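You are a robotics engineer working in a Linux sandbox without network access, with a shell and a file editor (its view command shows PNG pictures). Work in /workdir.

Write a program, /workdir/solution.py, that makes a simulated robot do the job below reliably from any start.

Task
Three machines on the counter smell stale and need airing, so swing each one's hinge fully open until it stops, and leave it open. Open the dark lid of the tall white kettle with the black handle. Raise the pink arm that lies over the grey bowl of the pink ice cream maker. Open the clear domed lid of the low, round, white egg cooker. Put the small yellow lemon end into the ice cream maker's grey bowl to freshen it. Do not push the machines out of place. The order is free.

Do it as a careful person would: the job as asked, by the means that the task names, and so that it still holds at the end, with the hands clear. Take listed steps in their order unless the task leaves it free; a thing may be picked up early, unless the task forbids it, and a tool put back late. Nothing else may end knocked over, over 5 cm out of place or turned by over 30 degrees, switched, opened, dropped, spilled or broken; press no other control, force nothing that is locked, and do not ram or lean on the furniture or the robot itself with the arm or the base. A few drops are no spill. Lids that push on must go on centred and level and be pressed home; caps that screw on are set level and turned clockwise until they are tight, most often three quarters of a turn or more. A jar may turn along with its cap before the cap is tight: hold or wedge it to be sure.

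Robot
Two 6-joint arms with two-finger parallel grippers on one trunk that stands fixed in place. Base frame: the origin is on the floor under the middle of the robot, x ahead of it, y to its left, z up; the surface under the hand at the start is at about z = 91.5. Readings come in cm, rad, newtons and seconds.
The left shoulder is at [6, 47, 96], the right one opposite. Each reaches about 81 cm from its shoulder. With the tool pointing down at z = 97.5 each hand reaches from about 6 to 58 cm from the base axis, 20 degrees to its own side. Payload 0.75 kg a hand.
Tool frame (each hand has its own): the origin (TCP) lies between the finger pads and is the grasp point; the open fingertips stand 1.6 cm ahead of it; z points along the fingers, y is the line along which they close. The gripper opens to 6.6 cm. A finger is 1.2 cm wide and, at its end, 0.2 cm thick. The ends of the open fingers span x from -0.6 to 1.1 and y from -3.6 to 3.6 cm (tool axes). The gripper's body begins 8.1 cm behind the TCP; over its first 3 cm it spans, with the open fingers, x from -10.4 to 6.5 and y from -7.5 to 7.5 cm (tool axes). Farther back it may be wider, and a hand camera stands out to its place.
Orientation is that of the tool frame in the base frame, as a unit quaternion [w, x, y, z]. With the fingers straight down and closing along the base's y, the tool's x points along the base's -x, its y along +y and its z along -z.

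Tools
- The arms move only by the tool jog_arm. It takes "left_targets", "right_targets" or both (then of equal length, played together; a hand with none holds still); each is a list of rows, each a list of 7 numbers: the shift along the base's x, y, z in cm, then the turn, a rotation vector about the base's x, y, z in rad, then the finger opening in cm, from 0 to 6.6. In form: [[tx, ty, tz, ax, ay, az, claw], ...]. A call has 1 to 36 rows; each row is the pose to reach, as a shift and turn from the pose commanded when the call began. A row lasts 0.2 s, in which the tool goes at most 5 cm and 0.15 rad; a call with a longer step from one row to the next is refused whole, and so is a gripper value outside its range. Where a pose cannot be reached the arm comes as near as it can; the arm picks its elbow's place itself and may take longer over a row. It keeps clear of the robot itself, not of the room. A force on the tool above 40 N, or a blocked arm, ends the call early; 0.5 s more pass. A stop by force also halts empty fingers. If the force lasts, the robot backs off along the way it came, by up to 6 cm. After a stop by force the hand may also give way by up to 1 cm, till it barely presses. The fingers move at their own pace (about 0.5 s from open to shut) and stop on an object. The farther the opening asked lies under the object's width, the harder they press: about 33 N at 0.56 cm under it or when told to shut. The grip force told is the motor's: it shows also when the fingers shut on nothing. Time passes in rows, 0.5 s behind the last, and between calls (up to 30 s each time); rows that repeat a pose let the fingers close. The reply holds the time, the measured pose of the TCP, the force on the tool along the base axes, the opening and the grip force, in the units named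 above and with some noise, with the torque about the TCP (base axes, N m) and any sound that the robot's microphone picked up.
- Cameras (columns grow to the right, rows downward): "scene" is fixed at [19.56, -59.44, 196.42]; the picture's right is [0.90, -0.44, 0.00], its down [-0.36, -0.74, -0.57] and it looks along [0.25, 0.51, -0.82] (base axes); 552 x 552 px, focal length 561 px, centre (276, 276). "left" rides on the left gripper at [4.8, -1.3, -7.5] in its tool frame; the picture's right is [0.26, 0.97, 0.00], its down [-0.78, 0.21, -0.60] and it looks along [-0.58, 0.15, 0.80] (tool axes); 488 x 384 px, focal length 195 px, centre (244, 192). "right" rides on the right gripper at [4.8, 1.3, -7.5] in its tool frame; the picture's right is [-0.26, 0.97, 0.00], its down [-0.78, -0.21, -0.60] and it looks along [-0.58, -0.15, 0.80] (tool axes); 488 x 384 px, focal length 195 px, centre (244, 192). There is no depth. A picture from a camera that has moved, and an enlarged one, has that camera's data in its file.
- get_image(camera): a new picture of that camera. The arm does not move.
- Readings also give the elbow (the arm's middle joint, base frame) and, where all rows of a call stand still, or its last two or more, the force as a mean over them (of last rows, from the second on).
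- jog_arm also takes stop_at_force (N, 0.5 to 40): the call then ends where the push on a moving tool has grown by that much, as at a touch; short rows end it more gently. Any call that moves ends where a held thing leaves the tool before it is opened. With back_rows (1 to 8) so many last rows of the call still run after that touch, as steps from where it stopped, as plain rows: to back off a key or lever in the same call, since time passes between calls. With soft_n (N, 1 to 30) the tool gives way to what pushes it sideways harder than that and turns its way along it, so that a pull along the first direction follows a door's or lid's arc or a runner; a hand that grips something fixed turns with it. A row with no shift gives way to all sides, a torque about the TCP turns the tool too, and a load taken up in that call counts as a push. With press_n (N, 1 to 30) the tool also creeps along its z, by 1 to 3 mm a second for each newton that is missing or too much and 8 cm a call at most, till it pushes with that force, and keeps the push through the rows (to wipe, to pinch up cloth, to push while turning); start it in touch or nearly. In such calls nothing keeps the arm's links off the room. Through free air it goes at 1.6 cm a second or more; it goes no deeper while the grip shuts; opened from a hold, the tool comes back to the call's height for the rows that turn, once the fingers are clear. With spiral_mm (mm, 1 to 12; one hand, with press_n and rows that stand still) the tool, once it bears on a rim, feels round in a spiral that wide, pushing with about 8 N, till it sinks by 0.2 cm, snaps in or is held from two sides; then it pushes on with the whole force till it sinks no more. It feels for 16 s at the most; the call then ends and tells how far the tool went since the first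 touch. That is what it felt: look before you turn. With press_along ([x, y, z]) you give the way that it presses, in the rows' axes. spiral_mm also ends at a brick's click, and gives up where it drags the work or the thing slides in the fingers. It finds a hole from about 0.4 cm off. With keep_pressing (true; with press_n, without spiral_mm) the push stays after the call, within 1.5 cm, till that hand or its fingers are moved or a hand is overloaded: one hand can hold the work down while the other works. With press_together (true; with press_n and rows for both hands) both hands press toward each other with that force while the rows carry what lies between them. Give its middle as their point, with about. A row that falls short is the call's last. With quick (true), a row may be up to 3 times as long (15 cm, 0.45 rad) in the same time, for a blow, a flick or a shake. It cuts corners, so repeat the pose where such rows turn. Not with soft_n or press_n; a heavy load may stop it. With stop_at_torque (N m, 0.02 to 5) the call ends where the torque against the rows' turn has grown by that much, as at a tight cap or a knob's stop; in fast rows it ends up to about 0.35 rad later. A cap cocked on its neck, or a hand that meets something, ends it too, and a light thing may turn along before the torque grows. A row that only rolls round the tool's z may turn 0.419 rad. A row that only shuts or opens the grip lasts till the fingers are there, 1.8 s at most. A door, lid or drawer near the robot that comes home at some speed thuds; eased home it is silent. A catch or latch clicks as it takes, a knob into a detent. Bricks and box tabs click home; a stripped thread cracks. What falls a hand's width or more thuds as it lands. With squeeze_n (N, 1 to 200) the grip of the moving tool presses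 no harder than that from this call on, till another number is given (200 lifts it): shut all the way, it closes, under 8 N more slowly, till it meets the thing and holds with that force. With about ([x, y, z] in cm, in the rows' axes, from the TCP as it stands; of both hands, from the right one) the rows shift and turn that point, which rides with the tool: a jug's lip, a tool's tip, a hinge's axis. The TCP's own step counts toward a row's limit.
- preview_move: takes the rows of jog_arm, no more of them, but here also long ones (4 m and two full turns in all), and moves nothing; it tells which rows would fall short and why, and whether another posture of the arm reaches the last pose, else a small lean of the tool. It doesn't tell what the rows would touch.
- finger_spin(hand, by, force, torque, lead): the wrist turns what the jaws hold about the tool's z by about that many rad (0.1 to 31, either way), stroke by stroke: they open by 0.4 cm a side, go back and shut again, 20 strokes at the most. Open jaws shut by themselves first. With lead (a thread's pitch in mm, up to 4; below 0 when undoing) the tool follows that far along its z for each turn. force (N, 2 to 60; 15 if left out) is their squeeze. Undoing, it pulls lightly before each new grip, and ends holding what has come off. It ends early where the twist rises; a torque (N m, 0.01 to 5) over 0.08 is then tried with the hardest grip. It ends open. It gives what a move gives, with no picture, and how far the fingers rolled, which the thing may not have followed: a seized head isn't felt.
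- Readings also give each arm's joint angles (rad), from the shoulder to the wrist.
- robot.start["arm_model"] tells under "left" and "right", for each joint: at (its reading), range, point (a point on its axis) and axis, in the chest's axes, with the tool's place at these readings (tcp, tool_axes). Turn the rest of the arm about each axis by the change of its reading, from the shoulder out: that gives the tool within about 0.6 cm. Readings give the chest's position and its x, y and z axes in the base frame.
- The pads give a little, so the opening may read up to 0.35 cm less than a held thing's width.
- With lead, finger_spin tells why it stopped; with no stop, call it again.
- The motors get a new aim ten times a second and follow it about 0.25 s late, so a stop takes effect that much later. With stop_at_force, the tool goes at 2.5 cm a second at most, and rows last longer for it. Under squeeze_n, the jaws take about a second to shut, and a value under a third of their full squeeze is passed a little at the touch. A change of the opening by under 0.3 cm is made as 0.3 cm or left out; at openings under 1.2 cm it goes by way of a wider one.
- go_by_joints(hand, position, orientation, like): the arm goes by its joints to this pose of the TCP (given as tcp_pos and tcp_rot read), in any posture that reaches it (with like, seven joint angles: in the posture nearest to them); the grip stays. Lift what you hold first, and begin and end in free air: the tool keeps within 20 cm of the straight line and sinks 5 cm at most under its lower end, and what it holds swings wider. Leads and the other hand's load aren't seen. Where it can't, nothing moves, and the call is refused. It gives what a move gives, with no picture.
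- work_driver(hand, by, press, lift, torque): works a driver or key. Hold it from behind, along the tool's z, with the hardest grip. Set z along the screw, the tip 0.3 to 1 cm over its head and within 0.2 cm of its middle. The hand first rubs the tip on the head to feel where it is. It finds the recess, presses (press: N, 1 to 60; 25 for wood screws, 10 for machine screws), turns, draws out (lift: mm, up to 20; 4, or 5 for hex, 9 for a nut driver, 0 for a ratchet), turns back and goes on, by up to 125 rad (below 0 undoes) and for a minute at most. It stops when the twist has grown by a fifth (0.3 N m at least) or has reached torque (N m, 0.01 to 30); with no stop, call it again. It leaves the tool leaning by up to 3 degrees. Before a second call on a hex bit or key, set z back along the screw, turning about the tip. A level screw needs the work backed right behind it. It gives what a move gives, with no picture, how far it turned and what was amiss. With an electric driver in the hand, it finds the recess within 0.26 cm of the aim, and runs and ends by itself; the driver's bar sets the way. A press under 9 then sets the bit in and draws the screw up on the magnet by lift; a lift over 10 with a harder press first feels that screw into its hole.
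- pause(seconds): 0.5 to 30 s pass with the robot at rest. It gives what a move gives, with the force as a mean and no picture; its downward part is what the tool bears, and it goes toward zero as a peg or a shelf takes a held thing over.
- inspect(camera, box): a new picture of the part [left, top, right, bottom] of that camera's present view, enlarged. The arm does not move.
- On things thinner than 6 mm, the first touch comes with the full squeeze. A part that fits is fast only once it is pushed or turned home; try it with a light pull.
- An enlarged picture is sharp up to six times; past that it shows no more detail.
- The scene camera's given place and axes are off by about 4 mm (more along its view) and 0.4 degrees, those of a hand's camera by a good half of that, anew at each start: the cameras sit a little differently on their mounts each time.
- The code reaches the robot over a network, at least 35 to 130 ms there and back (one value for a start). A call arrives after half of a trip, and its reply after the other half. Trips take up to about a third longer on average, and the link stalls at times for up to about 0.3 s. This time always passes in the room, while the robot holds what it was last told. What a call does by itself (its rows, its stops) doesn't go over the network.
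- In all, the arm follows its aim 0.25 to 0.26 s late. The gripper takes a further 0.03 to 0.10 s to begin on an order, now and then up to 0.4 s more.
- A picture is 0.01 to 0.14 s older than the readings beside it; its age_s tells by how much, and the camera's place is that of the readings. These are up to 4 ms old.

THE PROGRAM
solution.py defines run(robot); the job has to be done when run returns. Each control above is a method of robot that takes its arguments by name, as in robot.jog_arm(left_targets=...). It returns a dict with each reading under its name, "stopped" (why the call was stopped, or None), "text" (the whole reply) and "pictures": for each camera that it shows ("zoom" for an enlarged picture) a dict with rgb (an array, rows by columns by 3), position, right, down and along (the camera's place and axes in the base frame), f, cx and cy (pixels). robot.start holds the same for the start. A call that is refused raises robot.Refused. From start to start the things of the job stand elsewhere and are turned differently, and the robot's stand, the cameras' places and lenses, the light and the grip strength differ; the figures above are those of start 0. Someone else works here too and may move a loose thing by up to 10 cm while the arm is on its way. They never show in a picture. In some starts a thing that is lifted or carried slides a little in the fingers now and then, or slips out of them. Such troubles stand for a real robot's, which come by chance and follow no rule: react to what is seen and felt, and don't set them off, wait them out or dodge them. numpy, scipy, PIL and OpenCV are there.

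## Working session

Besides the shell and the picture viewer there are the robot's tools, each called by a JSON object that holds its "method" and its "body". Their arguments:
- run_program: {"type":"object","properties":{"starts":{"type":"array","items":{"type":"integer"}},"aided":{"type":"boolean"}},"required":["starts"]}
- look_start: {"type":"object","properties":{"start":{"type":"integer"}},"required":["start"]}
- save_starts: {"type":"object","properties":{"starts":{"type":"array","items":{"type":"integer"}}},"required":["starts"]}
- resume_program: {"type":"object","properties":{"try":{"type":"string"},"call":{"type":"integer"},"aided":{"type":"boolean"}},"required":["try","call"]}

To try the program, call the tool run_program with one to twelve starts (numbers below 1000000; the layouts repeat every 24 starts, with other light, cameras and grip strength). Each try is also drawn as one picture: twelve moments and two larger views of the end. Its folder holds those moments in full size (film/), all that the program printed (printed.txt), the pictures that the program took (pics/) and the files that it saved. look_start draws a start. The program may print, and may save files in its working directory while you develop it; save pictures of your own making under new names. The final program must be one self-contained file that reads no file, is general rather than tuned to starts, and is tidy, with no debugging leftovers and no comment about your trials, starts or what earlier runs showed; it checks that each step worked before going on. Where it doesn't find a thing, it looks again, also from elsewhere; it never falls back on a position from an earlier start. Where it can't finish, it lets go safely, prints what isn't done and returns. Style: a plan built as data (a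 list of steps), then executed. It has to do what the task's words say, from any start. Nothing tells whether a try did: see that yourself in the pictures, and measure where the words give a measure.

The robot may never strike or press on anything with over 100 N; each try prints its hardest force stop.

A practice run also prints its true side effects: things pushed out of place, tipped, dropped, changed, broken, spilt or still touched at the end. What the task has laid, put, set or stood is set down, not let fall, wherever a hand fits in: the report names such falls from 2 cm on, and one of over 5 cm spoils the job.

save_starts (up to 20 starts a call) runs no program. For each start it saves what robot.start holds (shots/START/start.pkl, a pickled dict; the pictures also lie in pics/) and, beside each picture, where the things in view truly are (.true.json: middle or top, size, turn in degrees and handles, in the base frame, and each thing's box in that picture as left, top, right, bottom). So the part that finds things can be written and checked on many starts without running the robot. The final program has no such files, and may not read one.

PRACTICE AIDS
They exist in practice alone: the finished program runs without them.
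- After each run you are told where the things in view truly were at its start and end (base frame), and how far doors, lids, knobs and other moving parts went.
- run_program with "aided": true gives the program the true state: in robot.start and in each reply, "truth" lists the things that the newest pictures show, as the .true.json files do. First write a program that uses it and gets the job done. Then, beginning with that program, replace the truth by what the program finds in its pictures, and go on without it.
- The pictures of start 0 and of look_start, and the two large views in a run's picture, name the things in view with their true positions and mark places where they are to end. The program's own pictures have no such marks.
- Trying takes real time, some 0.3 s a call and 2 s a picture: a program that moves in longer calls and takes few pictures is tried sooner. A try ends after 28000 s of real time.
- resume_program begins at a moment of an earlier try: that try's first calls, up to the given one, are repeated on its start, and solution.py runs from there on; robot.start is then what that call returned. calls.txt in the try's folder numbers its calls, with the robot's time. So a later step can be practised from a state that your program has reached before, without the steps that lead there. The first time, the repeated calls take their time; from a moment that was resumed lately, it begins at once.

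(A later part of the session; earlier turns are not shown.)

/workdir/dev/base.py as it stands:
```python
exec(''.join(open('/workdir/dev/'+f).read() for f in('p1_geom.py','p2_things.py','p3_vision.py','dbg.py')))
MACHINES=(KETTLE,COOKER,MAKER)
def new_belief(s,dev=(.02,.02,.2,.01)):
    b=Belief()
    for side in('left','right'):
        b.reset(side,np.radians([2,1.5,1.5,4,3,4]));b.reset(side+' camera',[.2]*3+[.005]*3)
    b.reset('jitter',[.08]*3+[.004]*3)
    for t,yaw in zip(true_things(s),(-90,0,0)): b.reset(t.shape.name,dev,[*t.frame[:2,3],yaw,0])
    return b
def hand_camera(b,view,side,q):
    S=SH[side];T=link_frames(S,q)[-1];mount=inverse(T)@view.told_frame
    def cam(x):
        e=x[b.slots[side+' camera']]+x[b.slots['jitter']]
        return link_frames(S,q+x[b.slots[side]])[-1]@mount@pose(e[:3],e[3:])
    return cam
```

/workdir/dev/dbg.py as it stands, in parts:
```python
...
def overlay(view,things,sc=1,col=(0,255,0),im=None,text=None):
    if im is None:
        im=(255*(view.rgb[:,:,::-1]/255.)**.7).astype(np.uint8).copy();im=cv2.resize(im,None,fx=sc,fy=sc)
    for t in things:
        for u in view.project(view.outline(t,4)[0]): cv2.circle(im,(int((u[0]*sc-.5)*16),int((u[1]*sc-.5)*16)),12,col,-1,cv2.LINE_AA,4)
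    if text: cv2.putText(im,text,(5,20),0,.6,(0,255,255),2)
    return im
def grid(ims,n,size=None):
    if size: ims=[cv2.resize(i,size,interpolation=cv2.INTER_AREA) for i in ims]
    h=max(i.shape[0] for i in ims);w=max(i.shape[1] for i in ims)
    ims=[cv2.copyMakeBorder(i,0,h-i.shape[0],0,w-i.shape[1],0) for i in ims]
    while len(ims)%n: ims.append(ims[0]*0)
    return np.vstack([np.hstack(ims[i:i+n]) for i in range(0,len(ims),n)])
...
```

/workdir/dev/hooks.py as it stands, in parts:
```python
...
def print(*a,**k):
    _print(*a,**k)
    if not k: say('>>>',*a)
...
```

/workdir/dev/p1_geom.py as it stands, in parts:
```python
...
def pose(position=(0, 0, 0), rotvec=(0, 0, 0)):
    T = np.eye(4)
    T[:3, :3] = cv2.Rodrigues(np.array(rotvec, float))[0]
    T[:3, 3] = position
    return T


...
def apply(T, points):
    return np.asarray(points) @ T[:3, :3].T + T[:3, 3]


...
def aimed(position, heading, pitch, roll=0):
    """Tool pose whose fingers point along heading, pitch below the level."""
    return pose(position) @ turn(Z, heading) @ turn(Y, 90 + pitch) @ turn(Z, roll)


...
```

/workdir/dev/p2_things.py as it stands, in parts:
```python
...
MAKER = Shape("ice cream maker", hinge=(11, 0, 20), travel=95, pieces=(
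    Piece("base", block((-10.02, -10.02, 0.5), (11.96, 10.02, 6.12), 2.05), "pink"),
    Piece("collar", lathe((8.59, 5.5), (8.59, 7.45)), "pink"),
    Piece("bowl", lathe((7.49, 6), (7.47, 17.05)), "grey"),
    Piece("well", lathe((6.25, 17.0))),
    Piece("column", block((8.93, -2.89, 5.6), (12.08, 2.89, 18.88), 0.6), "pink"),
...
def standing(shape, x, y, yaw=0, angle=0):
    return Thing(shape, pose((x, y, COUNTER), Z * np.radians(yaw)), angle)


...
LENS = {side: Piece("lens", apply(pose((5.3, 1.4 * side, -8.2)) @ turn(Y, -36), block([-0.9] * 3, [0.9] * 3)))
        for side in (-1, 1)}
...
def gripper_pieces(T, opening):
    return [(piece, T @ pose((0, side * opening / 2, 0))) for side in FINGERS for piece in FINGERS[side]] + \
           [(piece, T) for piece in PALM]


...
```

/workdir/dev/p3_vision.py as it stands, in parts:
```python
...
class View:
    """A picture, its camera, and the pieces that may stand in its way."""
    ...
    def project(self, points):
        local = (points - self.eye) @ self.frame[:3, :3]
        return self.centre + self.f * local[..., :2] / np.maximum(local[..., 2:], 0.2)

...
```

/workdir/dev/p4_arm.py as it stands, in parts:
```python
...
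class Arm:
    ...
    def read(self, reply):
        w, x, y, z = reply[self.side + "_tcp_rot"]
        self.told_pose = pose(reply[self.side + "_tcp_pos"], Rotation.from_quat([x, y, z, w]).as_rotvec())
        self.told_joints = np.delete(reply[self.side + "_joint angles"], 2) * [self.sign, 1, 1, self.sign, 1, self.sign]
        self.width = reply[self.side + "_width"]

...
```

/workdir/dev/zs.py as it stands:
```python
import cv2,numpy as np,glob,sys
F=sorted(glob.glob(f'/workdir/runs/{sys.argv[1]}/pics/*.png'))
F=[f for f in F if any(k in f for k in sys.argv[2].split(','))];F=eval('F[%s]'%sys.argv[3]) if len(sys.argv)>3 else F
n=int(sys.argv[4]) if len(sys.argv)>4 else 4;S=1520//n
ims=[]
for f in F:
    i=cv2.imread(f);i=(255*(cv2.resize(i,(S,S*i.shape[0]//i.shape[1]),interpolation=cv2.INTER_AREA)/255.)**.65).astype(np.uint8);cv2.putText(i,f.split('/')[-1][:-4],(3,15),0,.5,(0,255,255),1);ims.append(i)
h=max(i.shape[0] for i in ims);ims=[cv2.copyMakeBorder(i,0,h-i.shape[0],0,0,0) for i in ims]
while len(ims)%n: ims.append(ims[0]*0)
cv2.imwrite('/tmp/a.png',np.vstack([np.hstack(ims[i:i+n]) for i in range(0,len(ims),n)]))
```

```bash
cat /workdir/runs/012_start4/trace.txt | cut -c1-200
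```

```text
      search kettle 0.31 [ 41.2  12.2 272. ]
      search egg cooker 0.41 [ 41.4 -10.6   0. ]
      search ice cream maker 0.43 [ 53.6 -37.4   0. ]
      found [('kettle', [41.7, 13.1, 269.9, -0.0]), ('egg co', [41.4, -10.6, -0.6, -0.1]), ('ice cr', [53.4, -37.5, -0.1, 0.0])] [{'ket': 0.74}, {'egg': 0.76, 'ket': 0.74}, {'ice': 0.8, 'egg': 0.76, '
   17 look 1 left ok 125 (next 111) kettle [0.71, 0.73] [ 41.88  12.86 270.27   0.03] (-0.0, [42.2, 6.3, 111.4])
   23 look 2 left ok 163 kettle [0.65, 0.78] [ 41.69  12.85 269.82  -0.05] (-0.0, [42.2, 6.3, 111.4])
        settled left [ 42.8   16.51 115.54] err [ 0.05 -0.    0.09] w 6.6
        settled left [ 42.4    9.29 123.32] err [-0.03 -0.07 -0.07] w 6.6
   47 look 3 left ok 136 (next 123) kettle [0.68, 0.88] [ 41.73  12.67 270.23  82.26] (81.9, [42.3, 6.2, 111.4])
   56 look 4 right ok 180 (next 160) egg co [0.77, 0.53] [ 41.61 -10.66   0.47  -0.04] (-0.0, [50.8, -11.0, 99.3])
   62 look 5 right ok 230 egg co [0.8, 0.61] [ 41.62 -10.73   0.47  -0.01] (-0.0, [50.8, -11.0, 99.3])
        settled right [ 39.43 -10.66 109.75] err [0.13 0.09 0.07] w 5.19
        grip right [ 39.55 -10.69 109.9 ] err [0.25 0.05 0.22] w 2.73 14.3
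        release right [ 50.25 -10.58 114.74] err [-0.01  0.08  0.38] w 2.73
   84 look 6 right ok 233 (next 217) egg co [0.75, 0.65] [ 41.64 -10.73  -0.45  46.81] (48.3, [50.8, -11.0, 99.3])
   92 look 7 right NOT SEEN 154 egg co [0.0, 0.65] [ 41.84 -10.47  -0.39  46.83] (48.3, [50.8, -11.0, 99.3])
        settled right [ 34.26 -10.78 107.72] err [ 0.03 -0.1  -0.21] w 0.0
        settled right [ 57.4  -10.72 111.28] err [-0.04  0.13  0.03] w 0.0
  125 look 8 right ok 231 (next 218) egg co [0.76, 0.68] [ 41.65 -10.64  -0.24  99.22] (100.0, [50.8, -11.0, 99.3])
  130 look 9 right ok 147 (next 54) ice cr [0.84, 0.91] [ 53.87 -37.44  -0.05  -0.04] (-0.0, [65.0, -38.0, 111.5])
  134 look 10 right ok 109 ice cr [0.82, 0.89] [ 53.86 -37.43   0.05  -0.04] (-0.0, [65.0, -38.0, 111.5])
        settled right [ 50.02 -37.41 112.73] err [-0.05  0.02  0.11] w 6.6
        grip right [ 50.02 -37.4  112.66] err [-0.05  0.03  0.05] w 5.19 15.3
        release right [ 56.56 -37.24 124.21] err [-0.26  0.18  0.2 ] w 5.19
  151 look 11 right ok 167 (next 139) ice cr [0.84, 0.92] [ 53.93 -37.33   0.16  56.67] (55.7, [65.0, -38.0, 111.5])
  156 look 12 right ok 59 ice cr [0.81, 0.7] [ 53.96 -37.31   0.21  56.3 ] (55.7, [65.0, -38.0, 111.5])
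        settled right [ 52.97 -42.51 123.21] err [ 0.05 -0.08  0.04] w 6.6
        settled right [ 66.17 -41.2  126.72] err [ 0.   -0.24  0.4 ] w 6.6
  178 look 13 right ok 162 (next 130) ice cr [0.8, 0.8] [ 53.94 -37.35   0.02  94.05] (95.0, [65.0, -38.0, 111.5])
  189 look 14 right ok 197 ice cr [0.83, 0.33] [ 54.01 -37.28   0.19  94.39] (95.0, [65.0, -38.0, 111.5])
      in bowl False
      spots 15 [(0.87, [34.72, -31.85])] [34.7, -32.5, 92.6]
      grasp (array([  28.,   -1.,  117.,    0.,   65., -122.]), array([-0.,  0., -1.]), 'room 3.6')
        settled right [ 34.54 -31.7  102.44] err [-0.09  0.1   0.14] w 6.6
  195 look 16 right ok 75
      spots 16 [(0.94, [34.7, -31.87])] [34.7, -32.5, 92.6]
        settled right [ 34.72 -31.85  96.53] err [ 0.1  -0.04  0.03] w 6.6
  199 look 17 right NOT SEEN 8
      spots 17 [(0.96, [34.68, -31.9])] [34.7, -32.5, 92.6]
        settled right [ 34.66 -31.93  93.38] err [ 0.06 -0.08  0.08] w 6.6
        grip right [ 34.59 -32.07  93.07] err [-0.   -0.22 -0.23] w 3.81 3.8
    ! ['stopped in row 12 (right hand): the held thing left the tool; the commanded pose is now the measured one']
>>> Trying to put the lemon end into the ice cream maker's bowl: the right arm was stopped: stopped in row 12 (right hand): the held thing left the tool; the commanded pose is now the measured one
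    ! ['stopped in row 10 (right hand): the force on the tool passed its limit at 40 N (the readings are from after the stop); the commanded pose is now the measured one']
  219 look 18 right ok 434 ice cr [0.84, 0.97] [ 54.03 -37.28   0.25  94.24] (95.0, [65.0, -38.0, 111.5])
      in bowl False
      spots 19 [(0.86, [34.97, -31.77])] [34.9, -32.4, 92.6]
      grasp (array([  28.,   -1.,  116.,    0.,   65., -122.]), array([-0.,  0., -1.]), 'room 3.4')
        settled right [ 34.94 -31.65 102.5 ] err [0.06 0.07 0.2 ] w 6.6
  226 look 20 right ok 80
      spots 20 [(0.95, [34.9, -31.8])] [34.9, -32.4, 92.6]
        settled right [ 34.92 -31.73  96.63] err [0.1  0.02 0.13] w 6.6
  229 look 21 right NOT SEEN 8
      spots 21 [(0.96, [34.91, -31.83])] [34.9, -32.4, 92.6]
        settled right [ 34.77 -31.78  93.18] err [-0.05  0.   -0.12] w 6.6
        grip right [ 34.78 -31.77  93.14] err [-0.04  0.01 -0.16] w 3.84 4.6
  248 look 22 right ok 337 ice cr [0.84, 0.95] [ 54.05 -37.28   0.28  93.74] (95.0, [65.0, -38.0, 111.5])
        settled right [ 54.44 -37.37 104.37] err [ 0.2  -0.1   0.37] w 3.66
        settled right [ 54.22 -37.06 103.83] err [-0.13  0.21  2.03] w 3.63
        release right [ 54.22 -37.06 103.83] err [-0.13  0.21  2.03] w 3.63
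  272 look 23 right ok 267 ice cr [0.57, 0.85] [ 54.02 -37.31   0.21  92.99] (95.0, [65.0, -38.0, 111.5])
      in bowl True
  281 look 24 right ok 127 (next 105) ice cr [0.72, 0.79] [ 54.02 -37.29   0.18  95.23] (95.0, [65.0, -38.0, 111.5])
  286 look 25 right ok 215 (next 210) egg co [0.75, 0.6] [ 41.89 -10.33   0.1   99.56] (100.0, [50.8, -11.0, 99.3])
  295 look 26 left ok 144 (next 138) kettle [0.69, 0.77] [ 42.01  13.08 270.63  81.69] (81.9, [42.3, 6.2, 111.4])
>>> Done: find the machines
>>> Done: open the kettle's lid
>>> Done: open the egg cooker's lid
>>> Done: raise the ice cream maker's arm
>>> Done: put the lemon end into the ice cream maker's bowl
>>> Done: draw the hands back
joints [ 0.6 -0.1  0.1 -0.1  1.3  1.6] [-0.7 -0.6  0.5  3.5 -0.9  5.6]
```

```bash
cd /workdir/runs; ls 012_start4/pics | grep png | tail -22 | tr '\n' ' '; python3 ../dev/zs.py 012_start4 zoom,right '[-1]' 2>/dev/null; python3 ../dev/zs.py 012_start4 zoom,right -- 2>/dev/null; python3 ../dev/zs.py 012_start4 zoom,right '-14:-2' 4
```

```text
067_right.png 072_zoom.png 075_zoom.png 079_right.png 082_right.png 094_right.png 098_right.png 100_right.png 103_right.png 106_right.png 112_zoom.png 119_right.png 121_right.png 125_right.png 128_right.png 135_zoom.png 139_right.png 149_zoom.png 155_right.png 158_right.png 161_right.png 164_left.png 
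```

View /tmp/a.png

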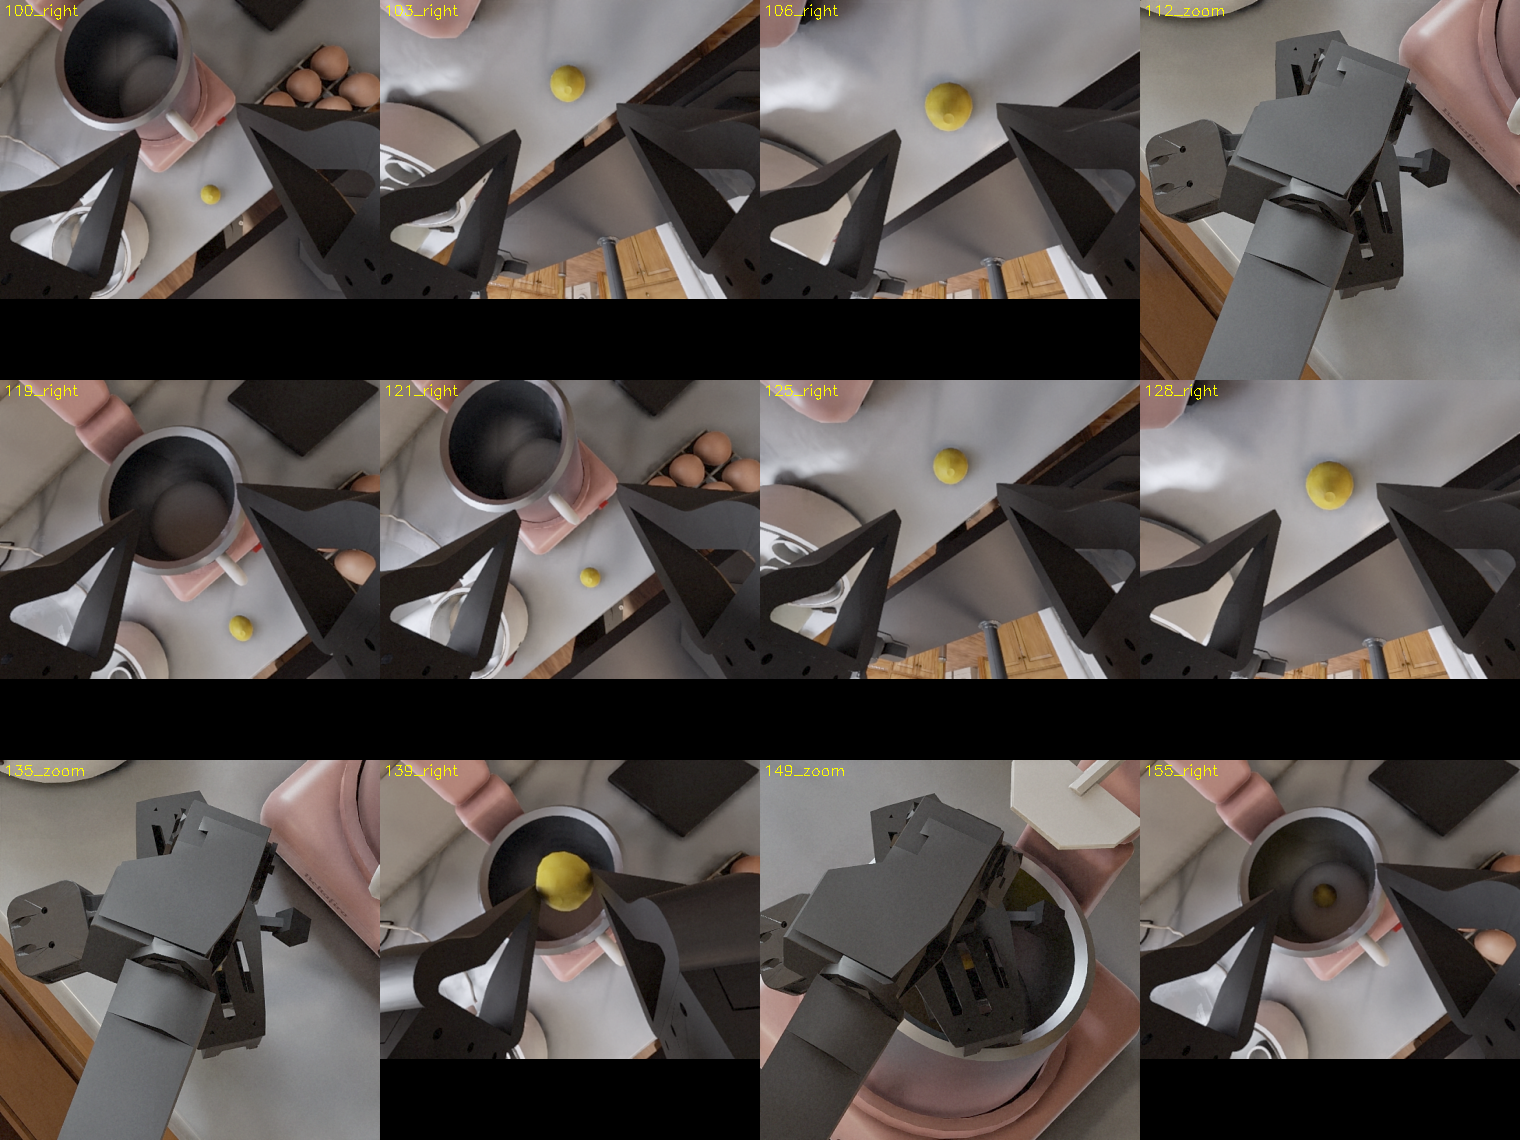

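```bash
cd /workdir/dev; cat > g1.py <<'E'
exec(open('base.py').read())
def load(run,name):
    j=json.load(open(f'../runs/{run}/pics/{name}.json'));j['rgb']=cv2.imread(f'../runs/{run}/pics/{name}.png')[:,:,::-1];return j
if __name__=='__main__':
    j=load('012_start4','149_zoom');print({k:v for k,v in j.items() if k!='rgb'})
    a=(255*(j['rgb'][:,:,::-1]/255.)**.55).astype(np.uint8)
    b=(255*(cv2.imread('../runs/008_start0/pics/011_zoom.png')/255.)**.55).astype(np.uint8)
    c=(255*(cv2.imread('../runs/008_start0/pics/016_zoom.png')/255.)**.55).astype(np.uint8)
    d=(255*(cv2.imread('../runs/008_start0/pics/065_zoom.png')/255.)**.55).astype(np.uint8)
    cv2.imwrite('/tmp/a.png',grid([a,b,c,d],2,(720,720)))
E
python3 g1.py
```

```text
{'position': [6.56, -49.5, 198.72], 'right': [0.7553, -0.6553, 0.0], 'down': [-0.5496, -0.6335, -0.5447], 'along': [0.3569, 0.4114, -0.8387], 'f': 2346.9, 'cx': -365.0, 'cy': -127.7, 'age_s': 0.078}
```

View /tmp/a.png

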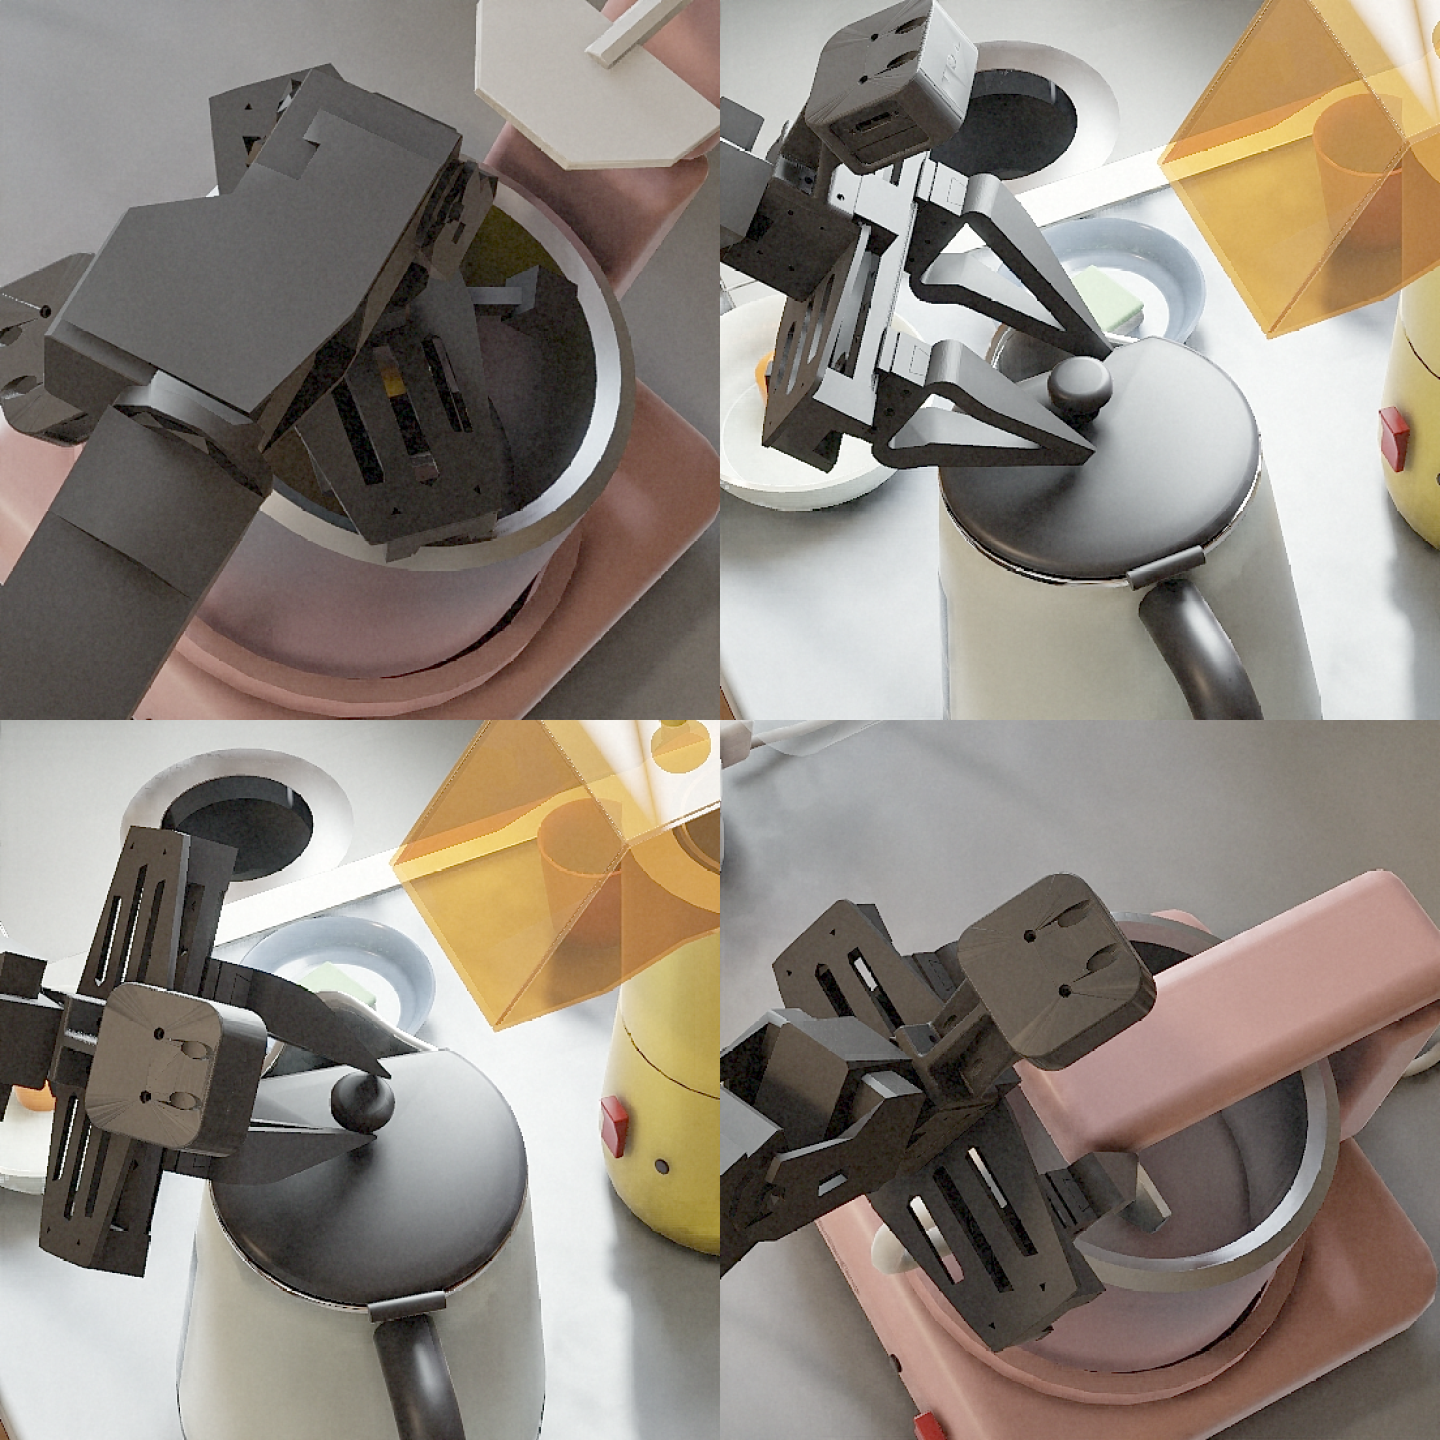

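```bash
cd /workdir/dev; cat > g2.py <<'E'
exec(open('g1.py').read().split('if __name__')[0])
L=pickle.load(open('../runs/012_start4/log.pkl','rb'));e=L[23];x=e['after'];sl=e['slots']
ims=[]
for nm,T,w in(('149_zoom',aimed((54.22,-37.06,103.83),-30,78,180),3.63),('135_zoom',aimed((34.78,-31.77,93.14),-30,90,180),3.84)):
    v=View(load('012_start4',nm));c=x[sl['scene']];v.frame=v.told_frame@pose(c[:3],c[3:])
    m=standing(MAKER,*x[sl['ice cream maker']]);im=overlay(v,[m],1.5)
    for p,F in gripper_pieces(T,w)+[(LENS[1],T)]:
        h=cv2.convexHull((v.project(apply(F,p.corners))*1.5).astype(np.int32));cv2.polylines(im,[h],True,(0,0,255) if p.name in('finger','slide') else (255,255,0),1)
    ims.append(im)
cv2.imwrite('/tmp/a.png',grid(ims,2))
E
python3 g2.py
```

```text
(no output)
```

View /tmp/a.png

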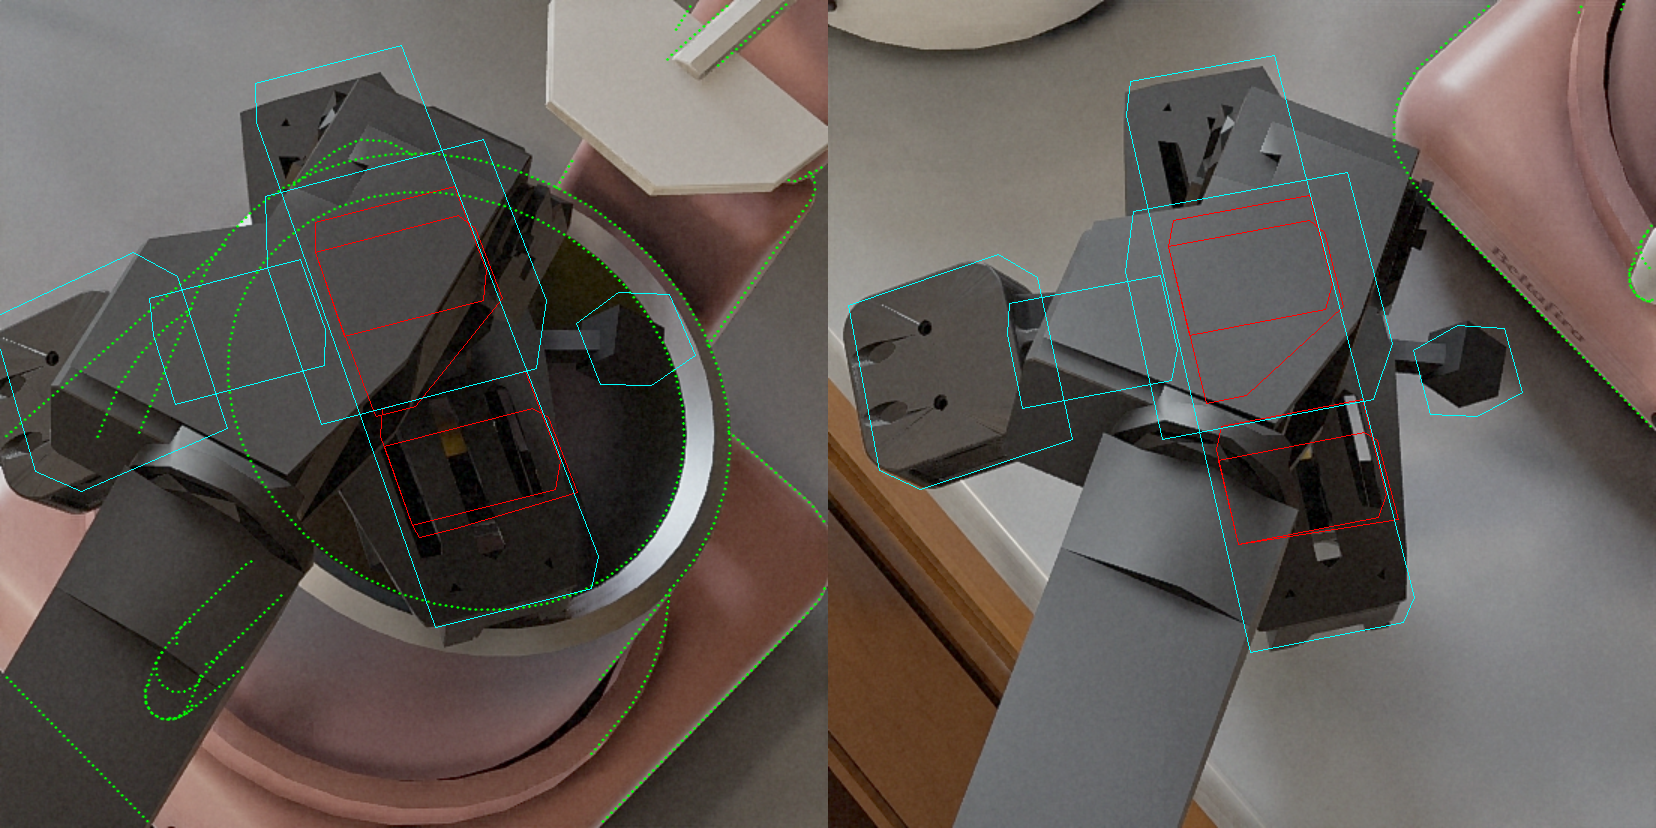

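```bash
cd /workdir/dev && wc -l p*.py && cat p1_geom.py p2_things.py
```

```text
  122 p1_geom.py
  139 p2_things.py
  236 p3_vision.py
  127 p4_arm.py
  174 p5_site.py
  122 p6_lids.py
  159 p7_lemon.py
   69 p8_plan.py
 1148 total
from contextlib import suppress
from copy import deepcopy
from dataclasses import dataclass, replace
from functools import cached_property
from itertools import chain, product

import cv2
import numpy as np
from scipy.ndimage import map_coordinates
from scipy.spatial import ConvexHull
from scipy.spatial.transform import Rotation

# ---------------------------------------------------------------- geometry
# Lengths are in cm. A pose is a 4 x 4 matrix. Angles are in degrees, except
# for joint angles and rotation vectors.

X, Y, Z = np.eye(3)


def unit(v):
    return v / np.linalg.norm(v, axis=-1, keepdims=True)


def pose(position=(0, 0, 0), rotvec=(0, 0, 0)):
    T = np.eye(4)
    T[:3, :3] = cv2.Rodrigues(np.array(rotvec, float))[0]
    T[:3, 3] = position
    return T


def turn(axis, degrees, about=(0, 0, 0)):
    T = pose(rotvec=axis * np.radians(degrees))
    T[:3, 3] = about - T[:3, :3] @ about
    return T


def inverse(T):
    return np.linalg.inv(T)


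def apply(T, points):
    return np.asarray(points) @ T[:3, :3].T + T[:3, 3]


def rotvec_of(T):
    return Rotation.from_matrix(T[:3, :3]).as_rotvec()


def difference(A, B):
    """Shift and rotation vector that take pose B to pose A."""
    return np.r_[A[:3, 3] - B[:3, 3], rotvec_of(A[:3, :3] @ B[:3, :3].T)]


def nudged(T, step):
    """Pose T after a shift and a turn about its own origin."""
    out = pose(rotvec=step[3:]) @ T
    out[:3, 3] = T[:3, 3] + step[:3]
    return out


def spaced(A, B, pace):
    """Poses on the straight way from A to B, at most pace cm apart; A is left out."""
    step = difference(B, A)
    count = int(max(np.linalg.norm(step[:3]) / pace, np.linalg.norm(step[3:]) / min(0.08 * pace, 0.11))) + 1
    return [nudged(A, step * k / count) for k in range(1, count + 1)]


def aimed(position, heading, pitch, roll=0):
    """Tool pose whose fingers point along heading, pitch below the level."""
    return pose(position) @ turn(Z, heading) @ turn(Y, 90 + pitch) @ turn(Z, roll)


def lathe(*profile, at=(0, 0, 0), sides=40):
    """Corners of an upright turned shape with the given (radius, height) profile."""
    around = np.arange(sides) * 2 * np.pi / sides
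    return np.array([(r * np.cos(a), r * np.sin(a), z) for r, z in profile for a in around]) + at


def block(low, high, rounding=0.0):
    """Corners of a box with rounded edges."""
    low, high = np.array(low, float), np.array(high, float)
    steps = np.linspace(0, np.pi / 2, 4 if rounding else 1)
    octant = np.array([(np.cos(e) * np.cos(a), np.cos(e) * np.sin(a), np.sin(e)) for e in steps for a in steps])
    corner = (high - low) / 2 - rounding + rounding * octant
    return np.vstack([(low + high) / 2 + corner * (i, j, k) for i in (-1, 1) for j in (-1, 1) for k in (-1, 1)])


def rod(a, b, radius):
    ball = lathe(*[(radius * np.cos(e), radius * np.sin(e)) for e in np.linspace(-1.4, 1.4, 7)], sides=12)
    return np.vstack([ball + a, ball + b])


class Piece:
    """A convex part of a thing. Flat pieces are mere marks: they hide nothing."""

    def __init__(self, name, corners, tone=None, swings=False, clear=False, drawn=True, within=None):
        self.name, self.tone, self.swings, self.clear, self.drawn = name, tone, swings, clear, drawn
        self.corners, self.within = np.array(corners, float), within
        self.centre = self.corners.mean(0)
        self.radius = np.linalg.norm(self.corners - self.centre, axis=1).max()
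        self.flat = np.linalg.matrix_rank(self.corners - self.centre, 1e-3) < 3
        if not self.flat:
            self.planes = np.unique(ConvexHull(self.corners).equations.round(4), axis=0)

    @cached_property
    def skin(self):
        """Points along the edges and across the faces, about a centimetre apart."""
        faces = self.corners[ConvexHull(self.corners).simplices]
        points = np.vstack([np.linspace(a, b, int(np.linalg.norm(a - b)) + 2)
                            for face in faces for a, b in zip(face, np.roll(face, 1, 0))])
        return points[np.unique((1.2 * points).round(), axis=0, return_index=True)[1]]

    def distance(self, points):
        return (points @ self.planes[:, :3].T + self.planes[:, 3]).max(-1)

    def hides(self, points, eye):
        height = points @ self.planes[:, :3].T + self.planes[:, 3] + 0.06
        slope = (eye - points) @ self.planes[:, :3].T
        crossing = -height / np.where(slope == 0, 1e-9, slope)
        enters = np.where(slope < 0, crossing, 0).max(1, initial=0)
        return enters < np.where(slope >= 0, crossing, 1).min(1, initial=1)


# ------------------------------------------------------------------ things
# A machine's own frame stands on the counter under its round middle, with x
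# toward the hinge and y along it, so that a lid opens by turning about +y.

COUNTER = 91.5


@dataclass(frozen=True, eq=False)
class Shape:
    name: str
    pieces: tuple
    hinge: tuple
    travel: float


def knob(x, radius, bottom, top):
    return lathe((radius - 0.3, bottom), (radius, bottom + 0.25), (radius, top - 0.4),
                 (radius - 0.15, top - 0.15), (radius - 0.5, top), at=(x, 0, 0), sides=24)


def bent_rod(name, tone, radius, *path):
    return [Piece(name, rod((a[0], 0, a[1]), (b[0], 0, b[1]), radius), tone) for a, b in zip(path, path[1:])]


KETTLE = Shape("kettle", hinge=(6.2, 0, 19.9), travel=82, pieces=(
    Piece("foot", lathe((7.73, 0.3), (7.55, 1.4)), "dark"),
    Piece("body", lathe((7.95, 1.77), (6.9, 10), (6.06, 19.4)), "white"),
    Piece("band", lathe((5.92, 19.35), (5.92, 19.65))),
    Piece("spout", [(x, side * y, z) for side in (-1, 1)
                    for x, y, z in ((-8.06, 0.39, 19.75), (-3.8, 4.2, 19.75), (-5.5, 0.5, 14.84))]),
    Piece("gauge", [(x, y, z) for x in (-1.45, 1.47) for y, z in ((-7.7, 3.35), (-6.7, 13.09))]),
    Piece("switch", block((-1, -1, 1.7), (1, 1, 2.7)) + (5.6, -9.9, 0), drawn=False),
    *bent_rod("handle", "dark", 1.1, (6, 17.9), (10.71, 17.85), (12.22, 16.08), (12.67, 5.92), (7, 3.19)),
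    Piece("lid", lathe((5.98, 19.72), (5.98, 19.88), (5.25, 20.42), (2.5, 21.05)).clip((-4.25, -9, 0)), "dark", True),
    Piece("stem", lathe((0.54, 20.8), (0.54, 21.9), at=(-1.3, 0, 0), sides=16), "dark", True),
    Piece("knob", knob(-1.3, 1.17, 21.7, 22.76), "dark", True)))

COOKER = Shape("egg cooker", hinge=(8.8, 0, 7.8), travel=100, pieces=(
    Piece("body", lathe((7.68, 0.5), (8.32, 1.08), (7.98, 7.3)), "white"),
    Piece("well", lathe((7.31, 7.7))),
    *[Piece("cup", lathe((r, 6.27), at=(0, side * 3, 0), sides=24), within="body") for side in (-1, 1) for r in (1.74, 2.15)],
    Piece("mount", block((7.9, -1.98, 5.27), (9.77, 1.98, 7.66), 0.3), "white"),
    Piece("switch", block((-8.94, -0.83, 1.9), (-8, 0.83, 3.62), 0.1), "red"),
    Piece("lid", lathe((7.99, 7.7), (7.77, 10), (7.11, 12.6), (5.62, 14.8), (3, 15.84), (1, 16.17)), None, True, True),
    Piece("stem", lathe((0.64, 15.9), (0.64, 17.3), at=(-2, 0, 0), sides=16), "white", True),
    Piece("knob", knob(-2, 1.42, 17.22, 18.38), "white", True)))

MAKER = Shape("ice cream maker", hinge=(11, 0, 20), travel=95, pieces=(
    Piece("base", block((-10.02, -10.02, 0.5), (11.96, 10.02, 6.12), 2.05), "pink"),
    Piece("collar", lathe((8.59, 5.5), (8.59, 7.45)), "pink"),
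    Piece("bowl", lathe((7.49, 6), (7.47, 17.05)), "grey"),
    Piece("well", lathe((6.25, 17.0))),
    Piece("column", block((8.93, -2.89, 5.6), (12.08, 2.89, 18.88), 0.6), "pink"),
    Piece("switch", block((-10.58, -5.96, 2.18), (-9.8, -4.45, 4.51), 0.1), "red"),
    *bent_rod("handle", "white", 0.62, (-7.5, 15.66), (-10, 15.36), (-10.52, 14.2), (-10.33, 11.6), (-10, 11.06), (-7.5, 10.01)),
    Piece("lid", block((-5.02, -2.65, 19.19), (11.9, 2.65, 22.05), 1.05), "pink", True),
    Piece("shaft", block((-0.4, -0.4, 11.5), (0.4, 0.4, 19.2)), "white", True),
    Piece("blade", [(x, side * y, z) for x in (-0.15, 0.15) for side in (-1, 1)
                    for y, z in ((3.56, 12.5), (3.56, 10.2), (1.75, 7.75))], None, True, drawn=False)))


@dataclass(frozen=True)
class Thing:
    """A shape at a place, with its hinge at an angle."""
    shape: Shape
    frame: np.ndarray
    angle: float = 0

    @property
    def lid_frame(self):
        return self.frame @ turn(Y, self.angle, self.shape.hinge)

    def placed(self):
        """Each piece with the pose of its frame."""
        lid = self.lid_frame
        return [(piece, lid if piece.swings else self.frame) for piece in self.shape.pieces]


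def standing(shape, x, y, yaw=0, angle=0):
    return Thing(shape, pose((x, y, COUNTER), Z * np.radians(yaw)), angle)


# --------------------------------------------------------------- the robot

def finger_pieces(side):
    blade = [(-0.5, 0, 1.6), (0.7, 0, 1.6), (-0.5, 0.2, 1.6), (0.7, 0.2, 1.6), (3.0, 0, -5.1), (3.0, 2.2, -5.1),
             (2.5, 0, -6.1), (2.5, 2.3, -6.1), (-1.6, 0, -6.1), (-1.6, 2.3, -6.1)]
    return [Piece("finger", np.multiply(blade, (1, side, 1))),
            Piece("slide", block((-1.6, -0.3, -8.2), (2.3, 2.3, -6.1)) * (1, side, 1))]


FINGERS = {side: finger_pieces(side) for side in (-1, 1)}
PALM = (Piece("rail", block((-2.2, -7.5, -10.6), (1.9, 7.5, -8.1))),
        Piece("motor", block((-3.5, -2.3, -15), (2.2, 2.3, -10.4))),
        Piece("block", apply(pose((-8.5, 0, -11.8)) @ turn(Y, 25), block((-2.2, -2.2, -1.3), (2.2, 2.2, 1.3)))),
        Piece("bracket", block((-7, -1, -13.5), (-3, 1, -11))))
LENS = {side: Piece("lens", apply(pose((5.3, 1.4 * side, -8.2)) @ turn(Y, -36), block([-0.9] * 3, [0.9] * 3)))
        for side in (-1, 1)}

LINKS = {1: Piece("upper arm", block((-3, -4.5, 0), (6, 4.5, 32))),
         2: Piece("elbow", block((-2, -4, -3), (20, 4, 3))),
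         3: Piece("forearm", block((-10, -2.9, -3.5), (2.2, 2.9, 2.2))),
         4: Piece("wrist", block((-2.2, -2.9, -3.5), (6.5, 2.9, 2.2)))}

UPPER_ARM, FOREARM, HAND = np.array([6.0, 0, 30]), 30.0, 20.0
JOINT_RANGE = np.array([(-3.05, 3.05), (-1.81, 1.22), (0.2, 3.1), (-3.05, 3.05), (-1.83, 2.19), (-3.05, 3.05)])


def gripper_pieces(T, opening):
    return [(piece, T @ pose((0, side * opening / 2, 0))) for side in FINGERS for piece in FINGERS[side]] + \
           [(piece, T) for piece in PALM]


def link_frames(shoulder, q):
    """Frames at the six joints, each after its turn, and at the tool."""
    waist = pose(shoulder, Z * q[0])
    upper = waist @ pose(rotvec=Y * q[1])
    fore = upper @ pose(UPPER_ARM, Y * (q[2] - np.pi / 2))
    rolled = fore @ pose(X * FOREARM, X * q[3])
    bent = rolled @ pose(rotvec=Y * q[4])
    hand = bent @ pose(rotvec=X * q[5])
    return waist, upper, fore, rolled, bent, hand, hand @ pose(X * HAND, Y * np.pi / 2)


def joints_for(shoulder, T):
    """Joint angles for a tool pose, elbow up and wrist bent forward; None if out of reach."""
    wrist = T[:3, 3] - HAND * T[:3, 2] - shoulder
    span, upper = np.linalg.norm(wrist), np.linalg.norm(UPPER_ARM)
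    if not 10 < span < upper + FOREARM:
        return None
    rise = np.arcsin(wrist[2] / span)
    lift = rise + np.arccos((upper ** 2 + span ** 2 - FOREARM ** 2) / (2 * upper * span))
    dip = np.arccos((FOREARM ** 2 + span ** 2 - upper ** 2) / (2 * FOREARM * span)) - rise
    waist, lean = np.arctan2(wrist[1], wrist[0]), np.arctan2(UPPER_ARM[2], UPPER_ARM[0]) - lift
    M = (pose(rotvec=-Y * dip) @ pose(rotvec=-Z * waist) @ T @ turn(Y, -90))[:3, :3]
    return np.array([waist, lean, dip - lean + np.pi / 2, np.arctan2(M[1, 0], -M[2, 0]),
                     np.arccos(np.clip(M[0, 0], -1, 1)), np.arctan2(M[0, 1], M[0, 2])])
```

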